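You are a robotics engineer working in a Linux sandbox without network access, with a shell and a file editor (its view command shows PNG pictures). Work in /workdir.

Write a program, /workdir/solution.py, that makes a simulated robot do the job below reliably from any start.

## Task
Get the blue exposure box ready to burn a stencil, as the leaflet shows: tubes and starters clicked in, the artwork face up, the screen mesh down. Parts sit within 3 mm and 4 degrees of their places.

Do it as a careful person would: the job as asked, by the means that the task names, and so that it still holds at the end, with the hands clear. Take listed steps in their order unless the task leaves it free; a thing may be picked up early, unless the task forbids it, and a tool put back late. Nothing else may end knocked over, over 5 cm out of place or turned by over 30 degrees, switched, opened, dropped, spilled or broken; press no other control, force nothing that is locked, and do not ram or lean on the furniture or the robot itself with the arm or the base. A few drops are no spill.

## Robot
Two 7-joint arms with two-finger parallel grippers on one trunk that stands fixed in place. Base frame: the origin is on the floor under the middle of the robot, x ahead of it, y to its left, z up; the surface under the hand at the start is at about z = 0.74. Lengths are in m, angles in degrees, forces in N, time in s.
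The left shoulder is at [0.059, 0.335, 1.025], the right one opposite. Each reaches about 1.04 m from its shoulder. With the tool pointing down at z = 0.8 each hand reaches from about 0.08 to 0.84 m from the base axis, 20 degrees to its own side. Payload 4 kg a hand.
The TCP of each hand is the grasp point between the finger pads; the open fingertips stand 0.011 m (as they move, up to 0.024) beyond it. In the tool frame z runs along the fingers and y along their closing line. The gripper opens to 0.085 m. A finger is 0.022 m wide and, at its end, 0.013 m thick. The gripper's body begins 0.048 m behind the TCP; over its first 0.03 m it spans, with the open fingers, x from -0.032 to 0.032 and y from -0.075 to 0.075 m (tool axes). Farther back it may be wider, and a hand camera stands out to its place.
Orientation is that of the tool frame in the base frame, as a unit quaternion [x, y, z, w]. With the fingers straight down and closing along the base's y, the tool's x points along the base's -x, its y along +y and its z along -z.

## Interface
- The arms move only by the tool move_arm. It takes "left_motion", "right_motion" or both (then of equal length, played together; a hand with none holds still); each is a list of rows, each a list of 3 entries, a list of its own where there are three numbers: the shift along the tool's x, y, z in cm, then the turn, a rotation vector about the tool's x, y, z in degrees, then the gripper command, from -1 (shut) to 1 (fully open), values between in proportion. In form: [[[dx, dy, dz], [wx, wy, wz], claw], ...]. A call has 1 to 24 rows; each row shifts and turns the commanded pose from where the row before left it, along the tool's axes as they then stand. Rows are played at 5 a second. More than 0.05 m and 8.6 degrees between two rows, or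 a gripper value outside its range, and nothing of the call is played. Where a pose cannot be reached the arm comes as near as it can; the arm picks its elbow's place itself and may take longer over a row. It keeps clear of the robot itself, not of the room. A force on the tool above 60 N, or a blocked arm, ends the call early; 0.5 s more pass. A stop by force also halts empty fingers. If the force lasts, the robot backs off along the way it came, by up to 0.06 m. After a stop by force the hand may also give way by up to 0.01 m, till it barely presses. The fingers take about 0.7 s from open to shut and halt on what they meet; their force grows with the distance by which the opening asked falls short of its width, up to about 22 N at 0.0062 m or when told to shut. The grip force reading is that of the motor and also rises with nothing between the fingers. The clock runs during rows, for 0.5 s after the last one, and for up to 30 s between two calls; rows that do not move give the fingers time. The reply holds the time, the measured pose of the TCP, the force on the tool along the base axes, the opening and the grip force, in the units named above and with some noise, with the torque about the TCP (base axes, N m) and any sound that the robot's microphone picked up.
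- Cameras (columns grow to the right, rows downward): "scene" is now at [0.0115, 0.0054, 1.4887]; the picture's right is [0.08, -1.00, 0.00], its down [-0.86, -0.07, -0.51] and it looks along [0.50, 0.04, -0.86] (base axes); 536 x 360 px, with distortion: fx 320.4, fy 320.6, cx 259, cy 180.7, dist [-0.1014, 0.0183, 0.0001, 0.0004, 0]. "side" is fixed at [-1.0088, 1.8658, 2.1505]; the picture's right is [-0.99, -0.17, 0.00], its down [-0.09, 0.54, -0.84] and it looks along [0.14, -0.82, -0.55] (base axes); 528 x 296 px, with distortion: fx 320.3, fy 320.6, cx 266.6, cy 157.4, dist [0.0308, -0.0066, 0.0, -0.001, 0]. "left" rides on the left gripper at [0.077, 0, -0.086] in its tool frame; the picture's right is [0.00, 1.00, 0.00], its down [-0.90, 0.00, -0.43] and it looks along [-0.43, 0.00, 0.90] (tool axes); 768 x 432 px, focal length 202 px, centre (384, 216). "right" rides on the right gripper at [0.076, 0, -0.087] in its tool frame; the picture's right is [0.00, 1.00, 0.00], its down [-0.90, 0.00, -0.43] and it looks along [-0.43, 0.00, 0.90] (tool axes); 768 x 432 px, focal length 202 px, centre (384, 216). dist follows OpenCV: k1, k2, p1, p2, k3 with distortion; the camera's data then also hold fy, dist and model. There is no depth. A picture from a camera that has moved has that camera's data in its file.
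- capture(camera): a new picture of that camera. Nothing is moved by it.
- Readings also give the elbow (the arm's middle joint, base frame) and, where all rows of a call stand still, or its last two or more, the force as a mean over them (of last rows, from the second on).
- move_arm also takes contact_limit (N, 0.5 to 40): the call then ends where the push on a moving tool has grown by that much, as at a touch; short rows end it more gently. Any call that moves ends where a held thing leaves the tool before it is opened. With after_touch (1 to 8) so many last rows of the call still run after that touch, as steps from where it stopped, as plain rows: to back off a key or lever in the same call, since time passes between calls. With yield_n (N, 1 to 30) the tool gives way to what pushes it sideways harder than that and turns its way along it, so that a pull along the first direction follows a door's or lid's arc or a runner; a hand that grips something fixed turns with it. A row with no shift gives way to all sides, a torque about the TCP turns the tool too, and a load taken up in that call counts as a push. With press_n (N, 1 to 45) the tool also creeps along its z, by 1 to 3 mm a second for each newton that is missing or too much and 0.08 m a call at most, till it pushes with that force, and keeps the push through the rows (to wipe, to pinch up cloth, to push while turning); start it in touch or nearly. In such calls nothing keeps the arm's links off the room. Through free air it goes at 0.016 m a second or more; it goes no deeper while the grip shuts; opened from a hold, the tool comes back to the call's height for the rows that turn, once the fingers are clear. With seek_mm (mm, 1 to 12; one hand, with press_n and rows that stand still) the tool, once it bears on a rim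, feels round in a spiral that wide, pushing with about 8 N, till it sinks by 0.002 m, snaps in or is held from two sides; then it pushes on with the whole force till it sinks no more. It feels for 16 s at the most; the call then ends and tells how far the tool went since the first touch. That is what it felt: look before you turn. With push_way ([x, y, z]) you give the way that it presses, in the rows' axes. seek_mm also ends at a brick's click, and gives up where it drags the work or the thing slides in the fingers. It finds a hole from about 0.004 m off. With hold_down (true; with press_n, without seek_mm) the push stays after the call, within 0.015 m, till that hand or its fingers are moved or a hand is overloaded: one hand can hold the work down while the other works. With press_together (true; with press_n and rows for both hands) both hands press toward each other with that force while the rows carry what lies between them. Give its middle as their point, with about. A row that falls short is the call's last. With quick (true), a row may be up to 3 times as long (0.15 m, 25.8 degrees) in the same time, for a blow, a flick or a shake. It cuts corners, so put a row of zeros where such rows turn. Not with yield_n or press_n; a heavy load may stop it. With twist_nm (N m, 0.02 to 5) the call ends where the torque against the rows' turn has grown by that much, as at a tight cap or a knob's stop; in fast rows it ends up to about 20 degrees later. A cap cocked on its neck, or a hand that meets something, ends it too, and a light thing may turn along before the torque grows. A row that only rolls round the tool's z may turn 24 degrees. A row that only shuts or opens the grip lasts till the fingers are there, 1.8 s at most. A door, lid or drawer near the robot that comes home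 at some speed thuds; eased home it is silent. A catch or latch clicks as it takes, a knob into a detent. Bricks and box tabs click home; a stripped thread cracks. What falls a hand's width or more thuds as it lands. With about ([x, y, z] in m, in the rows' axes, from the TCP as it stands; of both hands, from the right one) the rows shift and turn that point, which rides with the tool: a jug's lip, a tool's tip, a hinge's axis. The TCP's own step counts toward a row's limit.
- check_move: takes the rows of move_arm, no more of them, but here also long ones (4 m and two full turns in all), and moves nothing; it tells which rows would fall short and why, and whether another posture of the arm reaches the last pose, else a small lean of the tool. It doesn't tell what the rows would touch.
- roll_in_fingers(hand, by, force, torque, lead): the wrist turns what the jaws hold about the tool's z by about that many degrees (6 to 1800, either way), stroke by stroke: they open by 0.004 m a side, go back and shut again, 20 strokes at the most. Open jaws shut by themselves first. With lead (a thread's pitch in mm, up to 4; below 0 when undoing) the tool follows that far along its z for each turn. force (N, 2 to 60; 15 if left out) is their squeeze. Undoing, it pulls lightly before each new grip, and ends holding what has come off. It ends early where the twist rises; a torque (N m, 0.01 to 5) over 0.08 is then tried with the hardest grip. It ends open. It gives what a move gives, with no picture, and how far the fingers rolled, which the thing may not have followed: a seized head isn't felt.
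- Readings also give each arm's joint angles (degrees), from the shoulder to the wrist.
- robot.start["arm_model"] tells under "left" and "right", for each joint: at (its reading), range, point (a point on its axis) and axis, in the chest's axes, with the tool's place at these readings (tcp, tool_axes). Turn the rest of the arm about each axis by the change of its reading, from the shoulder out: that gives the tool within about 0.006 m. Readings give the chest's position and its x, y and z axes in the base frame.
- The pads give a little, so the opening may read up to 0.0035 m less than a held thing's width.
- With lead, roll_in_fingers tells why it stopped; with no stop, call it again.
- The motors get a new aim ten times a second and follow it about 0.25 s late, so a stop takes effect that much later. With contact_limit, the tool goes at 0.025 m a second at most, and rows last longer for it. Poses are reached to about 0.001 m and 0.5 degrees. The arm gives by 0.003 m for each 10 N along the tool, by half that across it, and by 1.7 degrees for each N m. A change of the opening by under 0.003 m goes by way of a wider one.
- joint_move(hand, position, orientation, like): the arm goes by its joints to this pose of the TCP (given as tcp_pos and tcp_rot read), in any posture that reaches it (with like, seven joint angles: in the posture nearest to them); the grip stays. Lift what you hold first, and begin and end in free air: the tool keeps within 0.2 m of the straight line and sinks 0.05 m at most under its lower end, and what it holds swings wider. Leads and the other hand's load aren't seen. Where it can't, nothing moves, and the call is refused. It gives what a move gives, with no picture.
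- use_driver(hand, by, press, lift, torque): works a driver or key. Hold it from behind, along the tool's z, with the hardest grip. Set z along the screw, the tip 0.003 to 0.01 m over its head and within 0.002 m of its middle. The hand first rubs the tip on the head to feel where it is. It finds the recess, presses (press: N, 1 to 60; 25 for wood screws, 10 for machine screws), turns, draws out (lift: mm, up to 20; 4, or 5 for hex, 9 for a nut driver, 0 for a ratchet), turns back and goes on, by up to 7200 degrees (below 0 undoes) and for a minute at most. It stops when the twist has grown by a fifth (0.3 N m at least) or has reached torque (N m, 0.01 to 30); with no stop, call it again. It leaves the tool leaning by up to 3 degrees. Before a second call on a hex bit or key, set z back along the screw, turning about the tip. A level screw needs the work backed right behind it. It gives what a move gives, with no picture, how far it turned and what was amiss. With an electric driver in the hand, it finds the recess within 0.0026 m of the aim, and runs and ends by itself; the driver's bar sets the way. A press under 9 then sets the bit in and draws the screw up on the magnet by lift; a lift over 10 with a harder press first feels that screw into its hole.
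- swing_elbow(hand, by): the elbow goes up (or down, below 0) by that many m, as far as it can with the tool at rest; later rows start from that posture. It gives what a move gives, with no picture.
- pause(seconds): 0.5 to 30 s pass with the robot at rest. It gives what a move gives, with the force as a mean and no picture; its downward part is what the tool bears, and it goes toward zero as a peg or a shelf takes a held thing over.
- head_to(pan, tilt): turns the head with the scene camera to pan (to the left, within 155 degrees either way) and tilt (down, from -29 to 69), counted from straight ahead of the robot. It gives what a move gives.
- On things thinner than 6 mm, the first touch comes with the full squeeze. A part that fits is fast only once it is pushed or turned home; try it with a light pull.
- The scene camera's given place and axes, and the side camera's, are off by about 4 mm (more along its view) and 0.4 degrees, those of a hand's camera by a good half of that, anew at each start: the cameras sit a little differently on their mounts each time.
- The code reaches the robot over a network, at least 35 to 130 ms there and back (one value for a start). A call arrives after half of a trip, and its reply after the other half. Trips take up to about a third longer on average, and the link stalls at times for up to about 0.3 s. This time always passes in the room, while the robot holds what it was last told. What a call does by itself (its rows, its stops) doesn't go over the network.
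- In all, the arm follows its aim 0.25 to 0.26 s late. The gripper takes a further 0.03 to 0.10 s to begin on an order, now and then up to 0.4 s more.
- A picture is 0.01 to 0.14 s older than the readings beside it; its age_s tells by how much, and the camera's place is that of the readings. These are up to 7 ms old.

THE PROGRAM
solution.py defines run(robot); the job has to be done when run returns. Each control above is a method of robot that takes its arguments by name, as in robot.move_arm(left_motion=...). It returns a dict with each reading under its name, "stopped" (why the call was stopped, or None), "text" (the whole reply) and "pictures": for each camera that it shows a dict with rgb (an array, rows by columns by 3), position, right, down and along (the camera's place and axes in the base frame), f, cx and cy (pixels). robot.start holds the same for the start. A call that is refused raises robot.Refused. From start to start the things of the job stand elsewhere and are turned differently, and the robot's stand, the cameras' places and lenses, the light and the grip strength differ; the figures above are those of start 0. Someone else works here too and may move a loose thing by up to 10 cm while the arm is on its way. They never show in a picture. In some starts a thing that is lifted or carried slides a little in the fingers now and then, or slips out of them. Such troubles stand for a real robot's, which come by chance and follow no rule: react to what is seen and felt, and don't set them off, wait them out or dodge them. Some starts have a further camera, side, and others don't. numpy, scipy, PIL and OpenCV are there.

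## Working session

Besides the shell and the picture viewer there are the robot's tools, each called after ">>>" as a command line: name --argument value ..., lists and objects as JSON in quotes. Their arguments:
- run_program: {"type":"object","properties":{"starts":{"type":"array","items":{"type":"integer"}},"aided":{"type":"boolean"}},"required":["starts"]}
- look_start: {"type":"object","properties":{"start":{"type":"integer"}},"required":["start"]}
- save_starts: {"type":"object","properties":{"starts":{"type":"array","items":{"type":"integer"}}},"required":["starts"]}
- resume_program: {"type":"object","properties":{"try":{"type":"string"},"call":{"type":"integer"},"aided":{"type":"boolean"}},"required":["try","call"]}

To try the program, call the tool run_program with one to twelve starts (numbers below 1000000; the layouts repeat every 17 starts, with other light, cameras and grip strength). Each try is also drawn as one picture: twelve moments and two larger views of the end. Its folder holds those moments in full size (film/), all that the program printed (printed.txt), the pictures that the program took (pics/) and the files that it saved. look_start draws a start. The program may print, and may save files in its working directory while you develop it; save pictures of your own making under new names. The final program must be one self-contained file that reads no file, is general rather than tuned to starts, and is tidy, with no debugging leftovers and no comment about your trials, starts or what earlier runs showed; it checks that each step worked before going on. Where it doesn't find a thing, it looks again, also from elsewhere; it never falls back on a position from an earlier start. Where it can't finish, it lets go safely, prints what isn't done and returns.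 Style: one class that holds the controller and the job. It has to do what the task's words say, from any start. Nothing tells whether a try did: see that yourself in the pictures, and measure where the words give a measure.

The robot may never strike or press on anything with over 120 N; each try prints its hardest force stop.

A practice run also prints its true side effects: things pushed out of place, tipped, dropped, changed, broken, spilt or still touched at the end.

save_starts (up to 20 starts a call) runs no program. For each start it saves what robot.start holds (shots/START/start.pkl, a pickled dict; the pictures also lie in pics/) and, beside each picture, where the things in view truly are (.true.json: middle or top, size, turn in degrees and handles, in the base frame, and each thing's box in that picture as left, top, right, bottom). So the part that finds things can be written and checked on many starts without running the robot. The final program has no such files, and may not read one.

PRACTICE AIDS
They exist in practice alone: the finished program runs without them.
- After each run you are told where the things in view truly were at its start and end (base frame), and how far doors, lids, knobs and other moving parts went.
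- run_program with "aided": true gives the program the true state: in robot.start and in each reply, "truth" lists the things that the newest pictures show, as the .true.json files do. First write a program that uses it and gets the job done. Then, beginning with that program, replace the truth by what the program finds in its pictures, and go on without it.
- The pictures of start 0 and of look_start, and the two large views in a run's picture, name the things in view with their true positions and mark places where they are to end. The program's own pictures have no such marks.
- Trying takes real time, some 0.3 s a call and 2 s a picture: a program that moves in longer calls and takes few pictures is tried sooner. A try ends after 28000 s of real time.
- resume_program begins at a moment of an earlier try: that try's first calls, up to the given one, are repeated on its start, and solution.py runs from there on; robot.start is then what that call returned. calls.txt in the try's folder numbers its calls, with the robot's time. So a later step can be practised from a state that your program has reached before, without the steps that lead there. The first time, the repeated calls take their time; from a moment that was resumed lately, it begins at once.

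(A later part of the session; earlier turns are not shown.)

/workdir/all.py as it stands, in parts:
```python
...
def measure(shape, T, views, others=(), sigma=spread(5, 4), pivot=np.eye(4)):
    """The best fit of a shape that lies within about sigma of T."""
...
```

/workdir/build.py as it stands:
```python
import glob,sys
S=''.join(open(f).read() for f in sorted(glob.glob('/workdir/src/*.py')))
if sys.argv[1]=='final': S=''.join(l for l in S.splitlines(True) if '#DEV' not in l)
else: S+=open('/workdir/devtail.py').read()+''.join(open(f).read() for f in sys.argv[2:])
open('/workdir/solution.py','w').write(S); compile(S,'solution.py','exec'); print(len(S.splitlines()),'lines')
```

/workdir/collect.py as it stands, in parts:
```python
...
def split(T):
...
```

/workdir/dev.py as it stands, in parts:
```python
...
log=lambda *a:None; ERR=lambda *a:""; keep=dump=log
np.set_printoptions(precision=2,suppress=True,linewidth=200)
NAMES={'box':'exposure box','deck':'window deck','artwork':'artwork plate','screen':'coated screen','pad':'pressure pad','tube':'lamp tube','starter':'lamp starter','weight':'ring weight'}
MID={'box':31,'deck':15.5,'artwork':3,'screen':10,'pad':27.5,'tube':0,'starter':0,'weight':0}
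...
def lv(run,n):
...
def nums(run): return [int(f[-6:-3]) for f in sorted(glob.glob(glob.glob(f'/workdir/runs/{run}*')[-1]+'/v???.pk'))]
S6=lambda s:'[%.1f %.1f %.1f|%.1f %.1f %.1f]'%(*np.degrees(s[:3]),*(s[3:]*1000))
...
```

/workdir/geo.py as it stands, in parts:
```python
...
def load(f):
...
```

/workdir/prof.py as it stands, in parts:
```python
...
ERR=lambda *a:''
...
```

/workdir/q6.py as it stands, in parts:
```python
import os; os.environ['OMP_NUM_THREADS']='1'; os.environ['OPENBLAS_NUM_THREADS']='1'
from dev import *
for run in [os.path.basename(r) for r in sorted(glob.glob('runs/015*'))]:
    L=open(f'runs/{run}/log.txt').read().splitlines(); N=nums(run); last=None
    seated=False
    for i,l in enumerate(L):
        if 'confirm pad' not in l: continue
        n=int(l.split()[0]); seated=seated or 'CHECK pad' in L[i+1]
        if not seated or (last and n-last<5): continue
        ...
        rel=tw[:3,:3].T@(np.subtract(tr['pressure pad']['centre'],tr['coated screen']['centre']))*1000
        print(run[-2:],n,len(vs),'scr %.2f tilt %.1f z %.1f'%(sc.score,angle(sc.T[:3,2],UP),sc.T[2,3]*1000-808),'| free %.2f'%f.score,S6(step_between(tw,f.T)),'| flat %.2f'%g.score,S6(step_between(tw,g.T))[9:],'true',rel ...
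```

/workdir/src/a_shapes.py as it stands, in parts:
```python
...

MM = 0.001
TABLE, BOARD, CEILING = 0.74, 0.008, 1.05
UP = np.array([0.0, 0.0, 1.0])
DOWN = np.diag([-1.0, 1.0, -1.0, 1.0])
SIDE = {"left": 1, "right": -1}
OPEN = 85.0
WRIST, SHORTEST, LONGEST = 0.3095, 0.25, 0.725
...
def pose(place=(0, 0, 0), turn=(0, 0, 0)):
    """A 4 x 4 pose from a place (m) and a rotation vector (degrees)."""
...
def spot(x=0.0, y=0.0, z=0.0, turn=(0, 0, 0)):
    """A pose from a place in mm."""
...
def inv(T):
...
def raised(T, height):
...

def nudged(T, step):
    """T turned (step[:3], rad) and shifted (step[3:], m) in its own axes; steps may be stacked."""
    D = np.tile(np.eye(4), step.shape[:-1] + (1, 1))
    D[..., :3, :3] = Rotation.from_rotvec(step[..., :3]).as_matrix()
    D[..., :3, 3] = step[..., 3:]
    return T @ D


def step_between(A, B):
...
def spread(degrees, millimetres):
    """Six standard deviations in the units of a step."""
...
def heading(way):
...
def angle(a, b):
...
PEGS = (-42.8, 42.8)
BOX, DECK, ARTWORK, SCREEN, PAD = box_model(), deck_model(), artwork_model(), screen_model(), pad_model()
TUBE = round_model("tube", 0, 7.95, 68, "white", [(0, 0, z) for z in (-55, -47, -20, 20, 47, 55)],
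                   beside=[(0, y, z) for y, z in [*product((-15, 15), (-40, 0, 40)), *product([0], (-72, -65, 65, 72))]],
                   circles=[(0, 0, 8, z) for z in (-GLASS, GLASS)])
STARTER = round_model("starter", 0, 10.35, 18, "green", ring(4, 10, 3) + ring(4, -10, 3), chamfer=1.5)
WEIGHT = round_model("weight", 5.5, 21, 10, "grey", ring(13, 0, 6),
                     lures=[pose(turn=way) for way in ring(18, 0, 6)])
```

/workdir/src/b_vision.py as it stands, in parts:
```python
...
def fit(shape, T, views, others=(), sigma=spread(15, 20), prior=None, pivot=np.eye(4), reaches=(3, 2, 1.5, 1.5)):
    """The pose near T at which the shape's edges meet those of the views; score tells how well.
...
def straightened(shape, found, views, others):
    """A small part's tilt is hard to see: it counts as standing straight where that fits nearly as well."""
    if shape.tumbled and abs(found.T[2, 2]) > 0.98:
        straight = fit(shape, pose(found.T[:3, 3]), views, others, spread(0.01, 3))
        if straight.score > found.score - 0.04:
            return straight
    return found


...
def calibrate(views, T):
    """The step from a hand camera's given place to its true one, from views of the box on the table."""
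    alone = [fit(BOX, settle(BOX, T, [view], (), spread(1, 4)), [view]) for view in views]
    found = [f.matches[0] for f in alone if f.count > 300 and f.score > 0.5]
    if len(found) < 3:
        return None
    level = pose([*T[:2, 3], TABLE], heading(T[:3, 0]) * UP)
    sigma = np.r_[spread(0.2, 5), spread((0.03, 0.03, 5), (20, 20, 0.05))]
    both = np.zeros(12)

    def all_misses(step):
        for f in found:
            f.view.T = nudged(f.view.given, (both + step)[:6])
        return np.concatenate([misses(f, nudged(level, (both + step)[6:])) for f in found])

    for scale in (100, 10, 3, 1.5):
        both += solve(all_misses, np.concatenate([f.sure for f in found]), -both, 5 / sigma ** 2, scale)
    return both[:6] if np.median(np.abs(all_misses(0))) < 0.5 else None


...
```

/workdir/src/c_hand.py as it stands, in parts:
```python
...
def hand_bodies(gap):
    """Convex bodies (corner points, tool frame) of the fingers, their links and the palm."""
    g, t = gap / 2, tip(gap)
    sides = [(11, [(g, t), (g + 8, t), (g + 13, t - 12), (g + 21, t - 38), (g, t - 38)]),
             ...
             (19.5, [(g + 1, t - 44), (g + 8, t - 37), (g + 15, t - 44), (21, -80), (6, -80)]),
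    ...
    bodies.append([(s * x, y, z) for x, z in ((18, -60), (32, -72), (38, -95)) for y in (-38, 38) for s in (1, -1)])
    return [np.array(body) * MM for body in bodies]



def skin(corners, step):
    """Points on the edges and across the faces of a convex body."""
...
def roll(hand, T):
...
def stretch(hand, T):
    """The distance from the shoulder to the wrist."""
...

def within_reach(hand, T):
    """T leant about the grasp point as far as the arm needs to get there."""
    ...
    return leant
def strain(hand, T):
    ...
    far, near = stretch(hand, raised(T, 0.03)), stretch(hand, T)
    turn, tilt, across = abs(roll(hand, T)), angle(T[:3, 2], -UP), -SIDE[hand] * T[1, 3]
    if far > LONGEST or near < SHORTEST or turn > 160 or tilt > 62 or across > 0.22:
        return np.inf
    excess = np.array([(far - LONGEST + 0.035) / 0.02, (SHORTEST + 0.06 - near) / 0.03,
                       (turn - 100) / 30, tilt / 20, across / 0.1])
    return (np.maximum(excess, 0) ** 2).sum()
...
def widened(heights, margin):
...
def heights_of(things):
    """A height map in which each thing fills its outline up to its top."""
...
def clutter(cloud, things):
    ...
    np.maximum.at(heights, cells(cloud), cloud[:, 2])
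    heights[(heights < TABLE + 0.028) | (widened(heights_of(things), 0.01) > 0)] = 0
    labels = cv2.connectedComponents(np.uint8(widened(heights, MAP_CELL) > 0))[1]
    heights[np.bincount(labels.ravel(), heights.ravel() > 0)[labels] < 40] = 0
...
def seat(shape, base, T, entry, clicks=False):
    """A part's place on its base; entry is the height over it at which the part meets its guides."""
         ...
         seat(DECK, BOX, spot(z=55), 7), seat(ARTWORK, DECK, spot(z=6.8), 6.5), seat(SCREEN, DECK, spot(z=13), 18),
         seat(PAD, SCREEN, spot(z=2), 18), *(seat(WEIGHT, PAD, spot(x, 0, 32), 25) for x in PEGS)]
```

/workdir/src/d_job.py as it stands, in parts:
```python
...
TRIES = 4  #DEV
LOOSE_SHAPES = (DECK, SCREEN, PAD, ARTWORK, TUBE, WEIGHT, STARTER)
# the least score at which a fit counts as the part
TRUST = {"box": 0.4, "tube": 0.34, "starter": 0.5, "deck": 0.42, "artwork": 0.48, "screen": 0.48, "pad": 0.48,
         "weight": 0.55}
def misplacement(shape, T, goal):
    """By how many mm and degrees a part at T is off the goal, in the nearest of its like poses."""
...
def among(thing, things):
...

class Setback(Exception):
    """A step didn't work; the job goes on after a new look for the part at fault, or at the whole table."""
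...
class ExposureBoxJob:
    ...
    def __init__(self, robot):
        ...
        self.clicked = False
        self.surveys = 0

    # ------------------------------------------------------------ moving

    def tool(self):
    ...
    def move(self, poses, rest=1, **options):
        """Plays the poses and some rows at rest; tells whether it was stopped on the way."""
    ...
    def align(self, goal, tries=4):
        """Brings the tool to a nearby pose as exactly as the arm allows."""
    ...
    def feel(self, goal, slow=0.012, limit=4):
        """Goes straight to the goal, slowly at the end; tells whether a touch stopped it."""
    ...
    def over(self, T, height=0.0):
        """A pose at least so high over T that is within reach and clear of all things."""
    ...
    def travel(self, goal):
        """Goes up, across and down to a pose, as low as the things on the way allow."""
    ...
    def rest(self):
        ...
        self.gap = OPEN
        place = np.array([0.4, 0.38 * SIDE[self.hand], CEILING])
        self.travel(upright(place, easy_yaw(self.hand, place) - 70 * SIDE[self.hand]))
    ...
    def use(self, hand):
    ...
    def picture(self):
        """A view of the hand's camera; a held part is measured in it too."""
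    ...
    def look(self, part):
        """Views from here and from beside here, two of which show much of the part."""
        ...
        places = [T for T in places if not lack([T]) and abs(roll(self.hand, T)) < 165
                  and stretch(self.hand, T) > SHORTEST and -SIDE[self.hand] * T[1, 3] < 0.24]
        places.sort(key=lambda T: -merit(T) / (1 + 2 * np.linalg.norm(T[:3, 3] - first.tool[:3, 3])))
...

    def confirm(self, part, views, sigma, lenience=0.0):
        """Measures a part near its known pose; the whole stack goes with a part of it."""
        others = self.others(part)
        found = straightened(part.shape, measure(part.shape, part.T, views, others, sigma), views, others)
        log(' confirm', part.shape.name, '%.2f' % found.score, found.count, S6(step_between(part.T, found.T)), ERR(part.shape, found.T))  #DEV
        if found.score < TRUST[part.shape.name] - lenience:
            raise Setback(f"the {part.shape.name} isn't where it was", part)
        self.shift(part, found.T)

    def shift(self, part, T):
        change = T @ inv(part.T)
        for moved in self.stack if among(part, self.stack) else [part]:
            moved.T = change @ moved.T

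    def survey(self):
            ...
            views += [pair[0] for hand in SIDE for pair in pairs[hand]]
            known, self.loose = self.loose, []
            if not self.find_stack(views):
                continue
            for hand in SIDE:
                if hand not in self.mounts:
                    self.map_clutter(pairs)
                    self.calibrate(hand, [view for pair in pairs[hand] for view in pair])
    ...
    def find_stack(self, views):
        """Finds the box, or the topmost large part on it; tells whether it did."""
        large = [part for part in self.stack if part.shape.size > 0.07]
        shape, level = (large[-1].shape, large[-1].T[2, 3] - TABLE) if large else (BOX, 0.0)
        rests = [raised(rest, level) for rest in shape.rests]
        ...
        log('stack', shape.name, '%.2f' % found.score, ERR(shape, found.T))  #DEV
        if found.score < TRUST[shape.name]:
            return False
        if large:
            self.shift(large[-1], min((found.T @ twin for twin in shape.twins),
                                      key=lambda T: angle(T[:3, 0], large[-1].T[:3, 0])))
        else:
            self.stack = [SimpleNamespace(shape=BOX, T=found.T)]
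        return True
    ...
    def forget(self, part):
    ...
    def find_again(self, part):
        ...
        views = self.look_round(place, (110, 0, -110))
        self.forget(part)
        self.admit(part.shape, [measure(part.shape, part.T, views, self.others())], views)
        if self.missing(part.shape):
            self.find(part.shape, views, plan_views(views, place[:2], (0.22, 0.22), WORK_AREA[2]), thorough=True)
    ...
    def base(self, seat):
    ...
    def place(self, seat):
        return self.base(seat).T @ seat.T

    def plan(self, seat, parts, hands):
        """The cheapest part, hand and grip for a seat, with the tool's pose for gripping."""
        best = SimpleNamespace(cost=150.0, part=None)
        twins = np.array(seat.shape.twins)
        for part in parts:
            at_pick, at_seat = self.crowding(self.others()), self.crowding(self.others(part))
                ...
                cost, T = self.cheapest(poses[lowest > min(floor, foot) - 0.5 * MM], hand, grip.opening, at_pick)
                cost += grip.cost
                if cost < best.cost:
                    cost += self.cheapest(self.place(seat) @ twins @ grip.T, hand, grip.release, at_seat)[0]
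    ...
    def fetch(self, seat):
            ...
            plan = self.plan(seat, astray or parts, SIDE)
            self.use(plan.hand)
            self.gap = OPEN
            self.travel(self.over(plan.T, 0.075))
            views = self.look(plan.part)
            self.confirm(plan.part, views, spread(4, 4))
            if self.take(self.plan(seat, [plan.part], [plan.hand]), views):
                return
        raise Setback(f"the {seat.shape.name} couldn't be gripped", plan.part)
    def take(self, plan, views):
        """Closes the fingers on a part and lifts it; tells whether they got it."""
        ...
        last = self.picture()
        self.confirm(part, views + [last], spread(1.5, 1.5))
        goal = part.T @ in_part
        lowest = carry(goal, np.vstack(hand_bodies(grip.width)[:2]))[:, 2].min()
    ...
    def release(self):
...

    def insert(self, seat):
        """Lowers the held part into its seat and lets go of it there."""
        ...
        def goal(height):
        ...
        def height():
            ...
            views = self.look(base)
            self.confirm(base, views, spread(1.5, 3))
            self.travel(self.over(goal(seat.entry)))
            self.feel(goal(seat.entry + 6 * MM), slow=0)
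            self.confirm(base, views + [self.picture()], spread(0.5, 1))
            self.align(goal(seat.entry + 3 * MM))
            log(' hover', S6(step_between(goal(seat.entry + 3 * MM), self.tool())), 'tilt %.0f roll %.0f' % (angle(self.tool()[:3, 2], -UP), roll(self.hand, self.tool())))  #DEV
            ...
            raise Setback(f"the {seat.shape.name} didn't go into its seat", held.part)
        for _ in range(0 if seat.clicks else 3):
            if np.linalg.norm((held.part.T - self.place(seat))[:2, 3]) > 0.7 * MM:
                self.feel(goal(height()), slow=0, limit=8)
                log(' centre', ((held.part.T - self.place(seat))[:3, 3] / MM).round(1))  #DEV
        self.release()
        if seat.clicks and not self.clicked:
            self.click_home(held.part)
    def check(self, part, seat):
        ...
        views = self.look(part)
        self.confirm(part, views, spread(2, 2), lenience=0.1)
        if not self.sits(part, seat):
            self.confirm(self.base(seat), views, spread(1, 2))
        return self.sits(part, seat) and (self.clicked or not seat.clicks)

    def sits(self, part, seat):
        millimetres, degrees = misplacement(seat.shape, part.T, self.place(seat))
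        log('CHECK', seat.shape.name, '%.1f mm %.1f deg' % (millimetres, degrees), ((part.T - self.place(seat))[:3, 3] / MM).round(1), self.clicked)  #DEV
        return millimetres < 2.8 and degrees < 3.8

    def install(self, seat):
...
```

```bash
cd /workdir && cat > ends.py <<'E'
# ends.py RUNPREFIX : true offsets of the seated parts from the box's nominal places (aided runs)
import sys,glob,pickle,numpy as np
np.set_printoptions(precision=1,suppress=True,linewidth=200)
for d in sorted(glob.glob(f'/workdir/runs/{sys.argv[1]}*')):
    out={}
    for f in sorted(glob.glob(d+'/v*.pk')):
        tr=pickle.load(open(f,'rb'))['truth'] or []
        box=[t for t in tr if t['name']=='exposure box']
        if box: B=box[0]
        elif not out: continue
        a=np.radians(B['yaw']); R=np.array([[np.cos(a),np.sin(a),0],[-np.sin(a),np.cos(a),0],[0,0,1]])
        out['b']=0
        for t in tr:
            if 'size' not in t: continue
            p=R@(np.array(t['centre'])-B['centre'])*1000+[0,0,31]
            n=t['name'].split()[-1]
            if n in('box','board','leaflet') or abs(p[0])>80 or abs(p[1])>70: continue
            k=n+({'tube':'AB'[int(p[1]<25)],'starter':'AB'[int(p[0]>0)],'weight':'AB'[int(p[0]>0)]}.get(n,''))
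            nom={'tubeA':(0,46),'tubeB':(0,4),'starterA':(-45.2,-46.4),'starterB':(45.2,-46.4),'weightA':(-42.8,0),'weightB':(42.8,0)}.get(k,(0,0))
            out[k]='%s(%.1f %.1f z%.0f%s)'%(k[:3],p[0]-nom[0],p[1]-nom[1],p[2],'' if n in('starter','weight') else ' y%d'%((t['yaw']-B['yaw']+90)%180-90))
    print(d[-7:],' '.join(v for k,v in out.items() if k!='b'))
E
python ends.py 015; python ends.py 014; python q6.py
```

```text
start51 tub(0.6 0.0 z34 y0) tub(0.1 -0.0 z34 y-1) sta(-0.4 1.0 z33) sta(-0.8 -0.2 z33) dec(-0.0 -1.0 z70 y0) pla(1.0 -1.0 z65 y0) scr(-0.1 -2.0 z78 y0) pad(-1.1 -3.0 z97 y0) wei(-0.3 -3.5 z103) wei(-1.9 -3.4 z103)
start52 tub(0.2 -0.4 z34 y0) tub(0.2 -0.8 z34 y0) sta(-0.4 0.0 z33) sta(-0.5 -0.6 z33) dec(0.3 -1.0 z70 y0) pla(-0.7 -1.2 z65 y0) scr(1.2 -0.7 z78 y0) pad(0.7 1.2 z97 y0) wei(1.6 0.5 z103) wei(1.1 1.2 z103)
start53 tub(0.5 -0.5 z34 y0) tub(0.0 -0.4 z34 y0) sta(0.3 -0.5 z33) sta(-0.8 -0.4 z33) dec(0.0 0.0 z70 y0) pla(0.6 0.8 z65 y0) scr(-0.8 0.6 z78 y0) pad(-1.9 2.5 z97 y0) wei(-1.6 2.2 z103) wei(-2.3 2.8 z103)
start54 tub(0.1 0.6 z34 y0) tub(0.1 0.1 z34 y0) sta(0.8 0.3 z33) sta(0.6 1.0 z33) dec(1.2 0.7 z70 y0) pla(1.2 0.7 z65 y0) scr(0.3 1.0 z78 y0) pad(1.2 0.7 z97 y1) wei(0.1 -1.0 z103) wei(1.8 0.5 z103)
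start55 tub(-0.3 -0.2 z34 y1) tub(1.0 0.1 z34 y1) sta(1.1 -0.0 z33) sta(0.9 0.9 z33) dec(0.5 -0.8 z70 y0) pla(0.5 -0.8 z65 y1) scr(0.0 0.0 z78 y0) pad(1.4 -0.3 z97 y1) wei(1.3 -0.7 z103) wei(1.1 -1.3 z103)
start56 tub(0.2 -0.1 z34 y0) tub(0.2 0.1 z35 y0) sta(0.2 -0.0 z33) sta(-0.5 0.1 z33) dec(-1.2 0.8 z70 y0) pla(-1.2 0.8 z65 y0) scr(-1.2 0.8 z78 y0) pad(-2.3 1.6 z97 y0) wei(-2.6 2.7 z103) wei(-2.3 1.4 z103)
start41 tub(0.5 -0.7 z34 y0) tub(0.5 -0.0 z34 y0) sta(0.3 0.5 z33) sta(-0.6 -0.4 z33) dec(-0.1 -1.0 z70 y0) pla(-1.0 0.1 z65 y0) scr(-0.2 -2.0 z78 y0) pad(-1.4 -2.9 z97 y0)
start49 tub(-0.4 0.1 z34 y0) tub(-0.1 0.1 z34 y-1) sta(-0.3 0.9 z33)
start50 tub(0.5 0.2 z34 y0) tub(0.7 0.4 z34 y0) sta(0.4 1.3 z33) sta(0.2 0.7 z33) dec(1.0 0.3 z70 y0)
51 373 2 scr 0.80 tilt 0.2 z -0.7 | free 0.83 [-0.8 -0.3 -0.5|1.4 -0.9 -0.1] | flat 0.82  -0.5|1.2 -0.5 -0.0] true [ 1.1 -0. ]
51 392 2 scr 0.84 tilt 0.0 z 0.5 | free 0.84 [-0.6 0.1 -0.4|0.4 -0.5 0.7] | flat 0.83 0 -0.3|0.7 -0.1 0.0] true [ 1. -0.]
51 425 2 scr 0.81 tilt 1.3 z -1.2 | free 0.77 [-1.1 0.7 -0.2|1.1 -0.4 0.6] | flat 0.72  -0.2|1.2 -0.1 0.0] true [1.3 0.3]
51 437 2 scr 0.82 tilt 1.3 z -1.3 | free 0.75 [-0.7 0.9 -0.3|0.8 -0.5 0.4] | flat 0.71  -0.4|1.0 -0.3 0.0] true [1.3 0.3]
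51 453 2 scr 0.77 tilt 1.5 z -0.4 | free 0.80 [-1.3 -0.1 -0.0|-0.7 -0.9 -0.6] | flat 0.72  0.1|-0.6 -0.7 -0.0] true [-1.  -0.5]
52 324 2 scr 0.88 tilt 0.5 z -0.1 | free 0.84 [0.4 0.2 -0.1|-1.5 -1.1 -0.5] | flat 0.82 -0.1|-1.4 -1.3 -0.0] true [-0.8 -1.4]
52 345 2 scr 0.88 tilt 0.6 z -0.4 | free 0.82 [1.0 -0.2 -0.2|-1.2 -0.1 1.4] | flat 0.77 0 -0.4|-1.2 -0.8 0.0] true [-0.9 -1.2]
52 380 3 scr 0.85 tilt 0.4 z 0.1 | free 0.74 [1.5 0.7 -0.1|-0.0 -0.5 1.3] | flat 0.75 0.1|0.2 -1.4 -0.0] true [ 0.4 -2. ]
53 329 2 scr 0.82 tilt 0.5 z 0.2 | free 0.77 [-1.1 -0.1 -0.0|0.4 -0.9 -1.0] | flat 0.75 -0.0|0.3 -0.1 -0.0] true [-0.4 -0.7]
53 345 2 scr 0.79 tilt 0.6 z 0.1 | free 0.82 [0.4 -0.3 0.2|-0.1 -0.8 -0.4] | flat 0.80  0.2|-0.3 -1.0 -0.0] true [-0.7 -1. ]
53 360 2 scr 0.78 tilt 0.5 z 0.2 | free 0.81 [0.2 -0.5 0.1|-0.1 -0.5 -0.8] | flat 0.82 0 0.1|-0.4 -0.7 -0.0] true [-0.1 -0.1]
53 376 2 scr 0.79 tilt 0.4 z 0.0 | free 0.83 [0.3 0.1 0.6|1.0 -0.4 -1.1] | flat 0.79 0.7|0.9 -0.6 -0.0] true [1.4 0.1]
53 392 2 scr 0.82 tilt 0.1 z 0.2 | free 0.78 [1.0 0.4 0.1|-1.5 2.0 2.0] | flat 0.73  -0.1|-1.2 1.4 0.0] true [-1.1  2. ]
53 425 3 scr 0.84 tilt 0.1 z 0.5 | free 0.73 [1.5 0.1 -0.0|-1.1 2.4 1.3] | flat 0.68 -0.3|-1.2 1.6 0.0] true [-1.1  1.9]
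54 368 2 scr 0.80 tilt 0.7 z -0.2 | free 0.82 [1.6 -0.1 -0.1|-0.6 0.5 -0.8] | flat 0.78 0 0.0|-0.5 -0.5 -0.0] true [-1.1  0.1]
54 389 3 scr 0.76 tilt 0.2 z 0.5 | free 0.79 [-1.2 -0.2 -0.1|-0.3 -0.8 0.9] | flat 0.75 0 -0.1|-0.4 -0.2 0.0] true [-0.9  0.3]
54 424 2 scr 0.85 tilt 0.5 z -0.2 | free 0.76 [-0.5 -0.0 0.3|0.9 -1.0 1.6] | flat 0.74 0.1|0.6 -0.5 -0.0] true [ 0.1 -0.1]
55 333 2 scr 0.85 tilt 0.4 z -0.3 | free 0.81 [0.1 -0.3 0.2|-0.1 0.8 -0.2] | flat 0.81 0 0.2|-0.2 0.8 -0.0] true [-0.4  0.8]
55 351 3 scr 0.84 tilt 0.2 z -0.1 | free 0.79 [0.6 -0.1 0.2|-0.5 1.2 0.3] | flat 0.77  0.2|-0.5 0.9 0.0] true [-0.5  0.8]
55 385 2 scr 0.80 tilt 0.1 z 0.5 | free 0.75 [-1.7 -0.2 0.5|-0.3 -1.0 0.4] | flat 0.69  0.5|-0.5 -0.2 0.0] true [-0.  0.]
56 321 2 scr 0.86 tilt 0.5 z -0.5 | free 0.80 [1.3 0.4 0.2|-0.9 -0.2 1.0] | flat 0.80 0.3|-0.7 -1.0 -0.0] true [-0.1 -0.1]
56 341 3 scr 0.77 tilt 0.5 z 0.2 | free 0.79 [-0.6 -0.6 -0.1|0.1 -1.3 0.1] | flat 0.77 0 0.1|-0.2 -1.1 -0.0] true [ 0.1 -0.1]
56 358 3 scr 0.86 tilt 0.3 z 0.4 | free 0.78 [-0.8 -0.3 -0.1|1.4 -2.1 0.2] | flat 0.75 0 -0.1|1.3 -1.7 -0.0] true [ 1.4 -1.9]
56 392 2 scr 0.70 tilt 0.1 z 0.5 | free 0.71 [0.4 1.4 0.2|0.7 -1.2 2.0] | flat 0.64  0.1|1.1 -1.1 0.0] true [ 1.4 -1.8]
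```

```bash
cd /workdir && cat > q7.py <<'E'
import os; os.environ['OMP_NUM_THREADS']='1'; os.environ['OPENBLAS_NUM_THREADS']='1'
from dev import *
lev=lambda T:pose(T[:3,3],heading(T[:3,0])*UP)
FL=spread((0.01,0.01,1.5),3); PL=spread((0.01,0.01,1),(1.5,1.5,0.01))
for run in [os.path.basename(r) for r in sorted(glob.glob('runs/015*'))]:
    L=open(f'runs/{run}/log.txt').read().splitlines(); N=nums(run); last=None
    seated=False
    for i,l in enumerate(L):
        if 'confirm pad' not in l: continue
        n=int(l.split()[0]); seated=seated or 'CHECK pad' in L[i+1]
        if not seated or (last and n-last<5): continue
        last=n
        vs=[lv(run,k) for k in N if n-4<=k<=n]
        for v in vs: v.load=[v.held] if v.held else []
        P=dict((s.name,T) for s,T in vs[-1].parts); oth=[p for p in vs[-1].parts if not (vs[-1].held and p[0] is WEIGHT)]
        O=lambda s:[p for p in oth if p[0] is not s]
        fr=measure(DECK,P['deck'],vs,O(DECK),spread(1.5,3))
        d=measure(DECK,lev(P['deck']),vs,O(DECK),FL)
        near=lambda T,sh,R:min((T@t for t in sh.twins),key=lambda T:angle(T[:3,0],R[:3,0]))
        s0=near(d.T@spot(z=13),SCREEN,P['screen']); sc=measure(SCREEN,s0,vs,O(SCREEN),PL)
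        p0=near(sc.T@spot(z=1.5),PAD,P['pad']); g=measure(PAD,p0,vs,O(PAD),PL)
        tr={t['name']:t for t in vs[-1].truth if 'centre' in t}
        rel=lambda a,b:(np.subtract(tr[a]['centre'],tr[b]['centre'])*1000)[:2]
        dd=lambda A,B:((A-B)[:2,3]*1000)
        print(run[-2:],n,len(vs),'deck %.2f/%.2f n%d tilt %.1f z %.1f/%.1f'%(fr.score,d.score,d.count,angle(fr.T[:3,2],UP),fr.T[2,3]*1000-795,d.T[2,3]*1000-795),'scr %.2f'%sc.score,(dd(sc.T,d.T)-rel('coated screen','window deck')).round(1),'pad %.2f'%g.score,(dd(g.T,d.T)-rel('pressure pad','window deck')).round(1))
E
python q7.py
```

```text
51 373 2 deck 0.77/0.77 n937 tilt 0.2 z -0.2/-0.1 scr 0.78 [-0.6 -0.1] pad 0.81 [-0.1  0.2]
51 392 2 deck 0.78/0.77 n940 tilt 0.4 z 0.3/0.5 scr 0.85 [-0.2 -0. ] pad 0.83 [-0.2 -0.3]
51 425 2 deck 0.82/0.83 n614 tilt 0.5 z 0.2/0.2 scr 0.80 [-0.5 -0.5] pad 0.77 [-0.2 -0.9]
51 437 2 deck 0.78/0.79 n661 tilt 0.5 z 0.0/0.1 scr 0.79 [-0.5 -0.4] pad 0.74 [ 0.2 -1. ]
51 453 2 deck 0.83/0.85 n657 tilt 0.2 z 0.1/0.1 scr 0.77 [-0.1 -0.1] pad 0.75 [0.2 0.3]
52 324 2 deck 0.74/0.74 n948 tilt 0.3 z -0.0/-0.0 scr 0.87 [ 0.5 -0.2] pad 0.83 [-0.1  0. ]
52 345 2 deck 0.82/0.82 n694 tilt 0.3 z 0.1/0.1 scr 0.81 [ 0.2 -0.3] pad 0.80 [0.2 0.1]
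52 380 3 deck 0.74/0.75 n1058 tilt 0.5 z 0.0/-0.2 scr 0.84 [ 0.7 -0.5] pad 0.75 [0.6 0.2]
53 329 2 deck 0.72/0.72 n898 tilt 0.1 z -0.0/-0.0 scr 0.82 [-0.5  0.8] pad 0.74 [0.4 0.4]
53 345 2 deck 0.75/0.74 n668 tilt 0.4 z -0.1/-0.1 scr 0.77 [ 0.  -0.1] pad 0.82 [ 0.3 -0.3]
53 360 2 deck 0.74/0.73 n678 tilt 0.3 z -0.0/0.0 scr 0.78 [ 0.  -0.1] pad 0.82 [-0.4 -0.1]
53 376 2 deck 0.72/0.71 n728 tilt 0.3 z 0.1/0.1 scr 0.78 [0.1 0.2] pad 0.80 [-0.7  0.3]
53 392 2 deck 0.73/0.73 n717 tilt 0.1 z 0.0/0.1 scr 0.82 [0.5 0.2] pad 0.72 [-0. -0.]
53 425 3 deck 0.72/0.72 n1147 tilt 0.3 z 0.2/0.2 scr 0.83 [0.5 0.1] pad 0.67 [ 0.1 -0.1]
54 368 2 deck 0.77/0.77 n895 tilt 0.2 z -0.0/0.1 scr 0.80 [ 0.1 -0.7] pad 0.78 [ 0.4 -0.2]
54 389 3 deck 0.78/0.78 n1100 tilt 0.2 z 0.4/0.3 scr 0.78 [-0.1 -0.5] pad 0.75 [0.3 0.2]
54 424 2 deck 0.80/0.80 n660 tilt 0.2 z 0.1/-0.0 scr 0.84 [ 0.1 -0.7] pad 0.74 [ 0.3 -0.2]
55 333 2 deck 0.78/0.78 n960 tilt 0.2 z -0.0/-0.1 scr 0.84 [-0.2 -0.2] pad 0.81 [-0.3 -0.3]
55 351 3 deck 0.77/0.77 n1124 tilt 0.3 z 0.0/0.1 scr 0.80 [-0.2 -0.2] pad 0.79 [-0.1 -0.2]
55 385 2 deck 0.74/0.74 n675 tilt 0.4 z 0.0/0.1 scr 0.80 [-0.3 -0.4] pad 0.71 [-0.2  0.2]
56 321 2 deck 0.81/0.81 n943 tilt 0.4 z -0.1/-0.1 scr 0.86 [-0.1  0.3] pad 0.81 [ 0.6 -0.5]
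56 341 3 deck 0.63/0.64 n1047 tilt 0.2 z 0.2/0.2 scr 0.79 [0.1 0.5] pad 0.75 [0.9 0.1]
56 358 3 deck 0.72/0.71 n1178 tilt 0.3 z 0.5/0.3 scr 0.85 [0.4 0.5] pad 0.73 [0.2 0.4]
56 392 2 deck 0.66/0.64 n725 tilt 1.2 z 0.7/0.2 scr 0.72 [0.4 0.5] pad 0.64 [-0.3  0.3]
```

```bash
cd /workdir && python - <<'E'
import re
def sub(f,a,b,n=1):
    s=open(f).read(); assert s.count(a)==n,(f,a,s.count(a)); open(f,'w').write(s.replace(a,b))
A,B,C,D=['src/'+x for x in ('a_shapes.py','b_vision.py','c_hand.py','d_job.py')]
sub(A,'''def nudged(T, step):''','''def levelled(T):
    return pose(T[:3, 3], heading(T[:3, 0]) * UP)


def nudged(T, step):''')
sub(A,'''MM = 0.001
''','''MM = 0.001
FIXED = 0.001
''')
sub(B,'''    """A small part's tilt is hard to see: it counts as standing straight where that fits nearly as well."""
    if shape.tumbled and abs(found.T[2, 2]) > 0.98:
        straight = fit(shape, pose(found.T[:3, 3]), views, others, spread(0.01, 3))
        if straight.score > found.score - 0.04:''','''    """A small tilt is hard to see: a part counts as level where that fits nearly as well."""
    if abs(found.T[2, 2]) > 0.98:
        straight = fit(shape, levelled(found.T), views, others, spread((FIXED, FIXED, 2), 3))
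        if straight.score > found.score - (0.04 if shape.round else 0.025):''')
sub(B,'''    level = pose([*T[:2, 3], TABLE], heading(T[:3, 0]) * UP)
''','''    level = raised(levelled(T), TABLE - T[2, 3])
''')
sub(C,'''    turn, tilt, across = abs(roll(hand, T)), angle(T[:3, 2], -UP), -SIDE[hand] * T[1, 3]
    if far > LONGEST or near < SHORTEST or turn > 160 or tilt > 62 or across > 0.22:
        return np.inf
    excess = np.array([(far - LONGEST + 0.035) / 0.02, (SHORTEST + 0.06 - near) / 0.03,
                       (turn - 100) / 30, tilt / 20, across / 0.1])''','''    turn, tilt = abs(roll(hand, T)), angle(T[:3, 2], -UP)
    if far > LONGEST or near < SHORTEST or turn > 160 or tilt > 62 or across(hand, T) > 0.22:
        return np.inf
    excess = np.array([(far - LONGEST + 0.035) / 0.02, (SHORTEST + 0.06 - near) / 0.03,
                       (turn - 100) / 30, tilt / 20, across(hand, T) / 0.1])''')
sub(C,'''def within_reach(hand, T):''','''def across(hand, T):
    """How far the hand or its wrist is on the other arm's side."""
    return max(-SIDE[hand] * (T[1, 3] - back * T[1, 2]) for back in (0, WRIST))


def within_reach(hand, T):''')
sub(C,'''    heights[(heights < TABLE + 0.028) | (widened(heights_of(things), 0.01) > 0)] = 0
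''','''    for margin, lowest in ((0.01, np.inf), (0.03, TABLE + 0.05), (1.0, TABLE + 0.028)):
        heights[(heights < lowest) & (margin > 0.1 or widened(heights_of(things), margin) > 0)] = 0
''')
sub(C,'''    for margin, lowest in ((0.01, np.inf), (0.03, TABLE + 0.05), (1.0, TABLE + 0.028)):
        heights[(heights < lowest) & (margin > 0.1 or widened(heights_of(things), margin) > 0)] = 0
''','''    on_known, near_known = (widened(heights_of(things), margin) > 0 for margin in (0.01, 0.03))
    heights[on_known | (heights < TABLE + np.where(near_known, 0.05, 0.028))] = 0
''')
sub(C,"seat(PAD, SCREEN, spot(z=2), 18), *(seat(WEIGHT, PAD, spot(x, 0, 32), 25) for x in PEGS)]","seat(PAD, SCREEN, spot(z=1.5), 18.5), *(seat(WEIGHT, PAD, spot(x, 0, 33), 25.5) for x in PEGS)]")
sub(C,"np.array(body) * MM for body in bodies]\n\n\n\n","np.array(body) * MM for body in bodies]\n\n\n")
sub(D,"        self.surveys = 0\n","        self.surveys = 0\n        self.tried = Counter()\n")
sub(D,"place = np.array([0.4, 0.38 * SIDE[self.hand], CEILING])","place = np.array([0.4, 0.04 + 0.46 * SIDE[self.hand], CEILING])")
sub(D,"and stretch(self.hand, T) > SHORTEST and -SIDE[self.hand] * T[1, 3] < 0.24]","and stretch(self.hand, T) > SHORTEST and across(self.hand, T) < 0.24]")
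sub(D,'''    def confirm(self, part, views, sigma, lenience=0.0):
        """Measures a part near its known pose; the whole stack goes with a part of it."""
        others = self.others(part)
        found = straightened(part.shape, measure(part.shape, part.T, views, others, sigma), views, others)
        log(' confirm', part.shape.name, '%.2f' % found.score, found.count, S6(step_between(part.T, found.T)), ERR(part.shape, found.T))  #DEV
        if found.score < TRUST[part.shape.name] - lenience:
            raise Setback(f"the {part.shape.name} isn't where it was", part)
        self.shift(part, found.T)

    def shift(self, part, T):
        change = T @ inv(part.T)
        for moved in self.stack if among(part, self.stack) else [part]:
            moved.T = change @ moved.T
''','''    def measured(self, part, views, sigma, lenience=0.0):
        """The pose of a part that should be near its known one."""
        others = self.others(part)
        found = measure(part.shape, part.T, views, others, sigma)
        if not among(part, self.stack):
            found = straightened(part.shape, found, views, others)
        log(' confirm', part.shape.name, '%.2f' % found.score, found.count, S6(step_between(part.T, found.T)), ERR(part.shape, found.T))  #DEV
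        if found.score < TRUST[part.shape.name] - lenience:
            raise Setback(f"the {part.shape.name} isn't where it was", part)
        return found.T

    def locate_stack(self, views, reach):
        """Measures the stack, within reach mm, by its lowest layer in sight; then how each further one lies on it."""
        lowest, *further = [i for i, part in enumerate(self.stack) if among(part.shape, LAYERS)] or [0]
        sigma = spread((FIXED, FIXED, reach / 2), reach)
        shift(self.stack, self.stack[lowest], self.measured(self.stack[lowest], views, sigma))
        sigma = spread((FIXED, FIXED, 1), (1.5, 1.5, FIXED))
        for i in further:
            shift(self.stack[i:], self.stack[i], self.measured(self.stack[i], views, sigma))
''')
sub(D,'''class Setback(Exception):''','''def shift(parts, leader, T):
    """Moves parts as one, so that the leader comes to T."""
    change = T @ inv(leader.T)
    for part in parts:
        part.T = change @ part.T


class Setback(Exception):''')
sub(D,'''LOOSE_SHAPES = (DECK, SCREEN, PAD, ARTWORK, TUBE, WEIGHT, STARTER)
''','''LAYERS = (DECK, SCREEN, PAD)
LOOSE_SHAPES = (*LAYERS, ARTWORK, TUBE, WEIGHT, STARTER)
''')
sub(D,'''        large = [part for part in self.stack if part.shape.size > 0.07]
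''','''        large = [part for part in self.stack if among(part.shape, (BOX, *LAYERS))]
''')
sub(D,'''            self.shift(large[-1], min((found.T @ twin for twin in shape.twins),
                                      key=lambda T: angle(T[:3, 0], large[-1].T[:3, 0])))
        else:
            self.stack = [SimpleNamespace(shape=BOX, T=found.T)]''','''            shift(self.stack, large[-1], min((levelled(found.T) @ twin for twin in shape.twins),
                                             key=lambda T: angle(T[:3, 0], large[-1].T[:3, 0])))
        else:
            self.stack = [SimpleNamespace(shape=BOX, T=levelled(found.T))]''')
sub(D,'''        return self.base(seat).T @ seat.T
''','''        return self.base(seat).T @ seat.T

    def centred_place(self, seat):
        """The seat's place if its base lay in the middle of the stack."""
        middle = np.mean([part.T[:2, 3] for part in self.stack if among(part.shape, (BOX, DECK, SCREEN))], 0)
        return pose([*(middle - self.base(seat).T[:2, 3]), 0]) @ self.place(seat)
''')
sub(D,"                cost += grip.cost\n","                cost += grip.cost + 3 * (self.tried[hand] + self.tried[id(grip)])\n")
sub(D,'''            self.use(plan.hand)
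            self.gap = OPEN
            self.travel(self.over(plan.T, 0.075))
            views = self.look(plan.part)
            self.confirm(plan.part, views, spread(4, 4))
            if self.take(self.plan(seat, [plan.part], [plan.hand]), views):
                return''','''            self.tried[plan.hand] += 1
            self.use(plan.hand)
            self.gap = OPEN
            self.travel(self.over(plan.T, 0.075))
            views = self.look(plan.part)
            plan.part.T = self.measured(plan.part, views, spread(4, 4))
            plan = self.plan(seat, [plan.part], [plan.hand])
            self.tried[id(plan.grip)] += 1
            if self.take(plan, views):
                return''')
sub(D,"        self.confirm(part, views + [last], spread(1.5, 1.5))\n","        part.T = self.measured(part, views + [last], spread(1.5, 1.5))\n")
sub(D,"            self.confirm(base, views, spread(1.5, 3))\n","            self.locate_stack(views, 3)\n")
sub(D,"            self.confirm(base, views + [self.picture()], spread(0.5, 1))\n","            self.locate_stack(views + [self.picture()], 1)\n")
sub(D,'''        for _ in range(0 if seat.clicks else 3):
            if np.linalg.norm((held.part.T - self.place(seat))[:2, 3]) > 0.7 * MM:
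                self.feel(goal(height()), slow=0, limit=8)
                log(' centre', ((held.part.T - self.place(seat))[:3, 3] / MM).round(1))  #DEV
        self.release()
''','''        if not seat.clicks:
            self.centre(self.centred_place(seat))
        self.release()
''')
sub(D,'''    def insert(self, seat):''','''    def centre(self, place):
        """Eases the held part to a place within the play of its seat."""
        for _ in range(3):
            off = (place - self.held.part.T)[:2, 3]
            log(' centre', (off / MM).round(1), 'h %.1f' % ((self.held.part.T - place)[2, 3] / MM))  #DEV
            if np.linalg.norm(off) < 0.8 * MM:
                break
            self.move([raised(self.tool(), 2 * MM)])
            self.align(pose([*(place - self.held.part.T)[:2, 3], 0]) @ self.tool(), tries=3)
            self.feel(raised(self.tool(), -5 * MM), limit=3)

    def insert(self, seat):''')
sub(D,'''        self.confirm(part, views, spread(2, 2), lenience=0.1)
        if not self.sits(part, seat):
            self.confirm(self.base(seat), views, spread(1, 2))
        return self.sits(part, seat) and (self.clicked or not seat.clicks)

    def sits(self, part, seat):
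        millimetres, degrees = misplacement(seat.shape, part.T, self.place(seat))
        log('CHECK', seat.shape.name, '%.1f mm %.1f deg' % (millimetres, degrees), ((part.T - self.place(seat))[:3, 3] / MM).round(1), self.clicked)  #DEV
        return millimetres < 2.8 and degrees < 3.8
''','''        part.T = self.measured(part, views, spread(2, 2), lenience=0.1)
        if part.shape is not DECK:
            self.locate_stack(views, 1.5)
        in_box = pose([*(self.stack[0].T - self.base(seat).T)[:2, 3], 0]) @ self.place(seat)
        millimetres, degrees = np.max([misplacement(part.shape, part.T, T) for T in (self.place(seat), in_box)], 0)
        log('CHECK', seat.shape.name, '%.1f mm %.1f deg' % (millimetres, degrees), ((part.T - self.place(seat))[:3, 3] / MM).round(1), ((part.T - in_box)[:2, 3] / MM).round(1), self.clicked)  #DEV
        return millimetres < 2.7 and degrees < 3.8 and (self.clicked or not seat.clicks)
''')
sub(D,'''            self.forget(part)
            self.stack.append(part)
''','''            if not part.shape.round:
                part.T = raised(levelled(part.T), (self.place(seat) - part.T)[2, 3])
            self.forget(part)
            self.stack.append(part)
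            self.tried.clear()
''')
E
grep -n "confirm(" src/d_job.py; python build.py dev && python prof.py | head -8
grep -h "CHECK deck" runs/015*/log.txt | uniq;  grep -h "CHECK tube" runs/015*/log.txt | uniq; grep -h "CHECK art" runs/015*/log.txt | uniq;grep -h "CHECK scr" runs/015*/log.txt | uniq
```

```text
1509 lines
views 0.407696008682251 264.252
9.751330852508545 318.028
['deck', 'screen', 'pad', 'artwork', 'tube', 'tube', 'weight', 'weight', 'starter', 'starter']
61.85075044631958 399.192
64.16870784759521 418.56
78.55822706222534
84.37908482551575
85.02996253967285
245 CHECK deck 0.4 mm 0.1 deg [ 0.2 -0.1 -0.4] False
218 CHECK deck 0.4 mm 0.3 deg [-0.1  0.4  0. ] False
219 CHECK deck 0.3 mm 0.2 deg [-0.2 -0.2 -0.1] False
246 CHECK deck 0.8 mm 0.2 deg [ 0.2  0.7 -0.2] False
217 CHECK deck 0.4 mm 0.2 deg [ 0.3 -0.2  0.2] False
222 CHECK deck 0.3 mm 0.2 deg [ 0.2 -0.  -0.2] False
 83 CHECK tube 1.3 mm 3.2 deg [1.1 0.4 0.6] True
117 CHECK tube 1.8 mm 2.0 deg [ 1.3 -0.7 -1. ] True
 85 CHECK tube 0.5 mm 1.1 deg [ 0.1 -0.1  0.5] True
116 CHECK tube 0.5 mm 1.1 deg [ 0.2 -0.2  0.4] True
 81 CHECK tube 0.5 mm 0.4 deg [-0.  -0.3  0.4] True
116 CHECK tube 0.7 mm 0.6 deg [-0.2  0.3 -0.6] True
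 82 CHECK tube 0.7 mm 0.6 deg [-0.4 -0.1  0.6] True
143 CHECK tube 1.2 mm 0.4 deg [ 0.1 -0.6 -1.1] True
 86 CHECK tube 0.5 mm 1.6 deg [0.2 0.  0.4] True
116 CHECK tube 0.2 mm 2.2 deg [ 0.2 -0.2  0. ] True
 88 CHECK tube 1.5 mm 0.1 deg [ 0.  -0.3 -1.4] True
121 CHECK tube 1.8 mm 0.9 deg [ 0.3 -0.1  1.8] True
280 CHECK artwork 0.8 mm 0.6 deg [ 0.7  0.4 -0. ] False
251 CHECK artwork 1.1 mm 0.3 deg [ 0.5  0.8 -0.7] False
253 CHECK artwork 0.4 mm 0.6 deg [ 0.3 -0.2  0. ] False
293 CHECK artwork 0.7 mm 0.4 deg [-0.6 -0.1 -0.2] False
250 CHECK artwork 0.8 mm 0.4 deg [ 0.8  0.1 -0.1] False
254 CHECK artwork 0.9 mm 0.5 deg [ 0.7  0.  -0.6] False
338 CHECK screen 0.6 mm 0.2 deg [ 0.1  0.1 -0.6] False
290 CHECK screen 0.3 mm 0.3 deg [-0.3  0.1 -0. ] False
293 CHECK screen 1.3 mm 1.4 deg [1.2 0.5 0.2] False
333 CHECK screen 0.8 mm 0.2 deg [-0.4  0.6  0.1] False
301 CHECK screen 0.5 mm 0.3 deg [-0.4 -0.1 -0.1] False
291 CHECK screen 0.6 mm 0.3 deg [-0.1  0.5 -0.3] False
```

```bash
cd /workdir && cat > ed.py <<'E'
def sub(f,a,b,n=1):
    s=open(f).read(); assert s.count(a)==n,(f,a,s.count(a)); open(f,'w').write(s.replace(a,b))
A,B,C,D=['/workdir/src/'+x for x in ('a_shapes.py','b_vision.py','c_hand.py','d_job.py')]
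E
python - <<'E'
from ed import *
sub(D,'''            known, self.loose = self.loose, []
            if not self.find_stack(views):
                continue
''','''            self.find_stack(views)
            if not self.stack:
                continue
            known, self.loose = self.loose, []
''')
sub(D,'''"""Finds the box, or the topmost large part on it; tells whether it did."""''','''"""Looks for the box, or for the topmost large part on it."""''')
sub(D,'''        if found.score < TRUST[shape.name]:
            return False
        if large:''','''        if found.score < TRUST[shape.name]:
            return
        if large:''')
sub(D,'''T=levelled(found.T))]
        return True
''','''T=levelled(found.T))]
''')
sub(D,"        return millimetres < 2.7 and degrees < 3.8 and (self.clicked or not seat.clicks)\n","        return millimetres < 2.7 and (self.clicked and degrees < 5 if seat.clicks else degrees < 3.5)\n")
E
python build.py dev
```

```text
1509 lines
```

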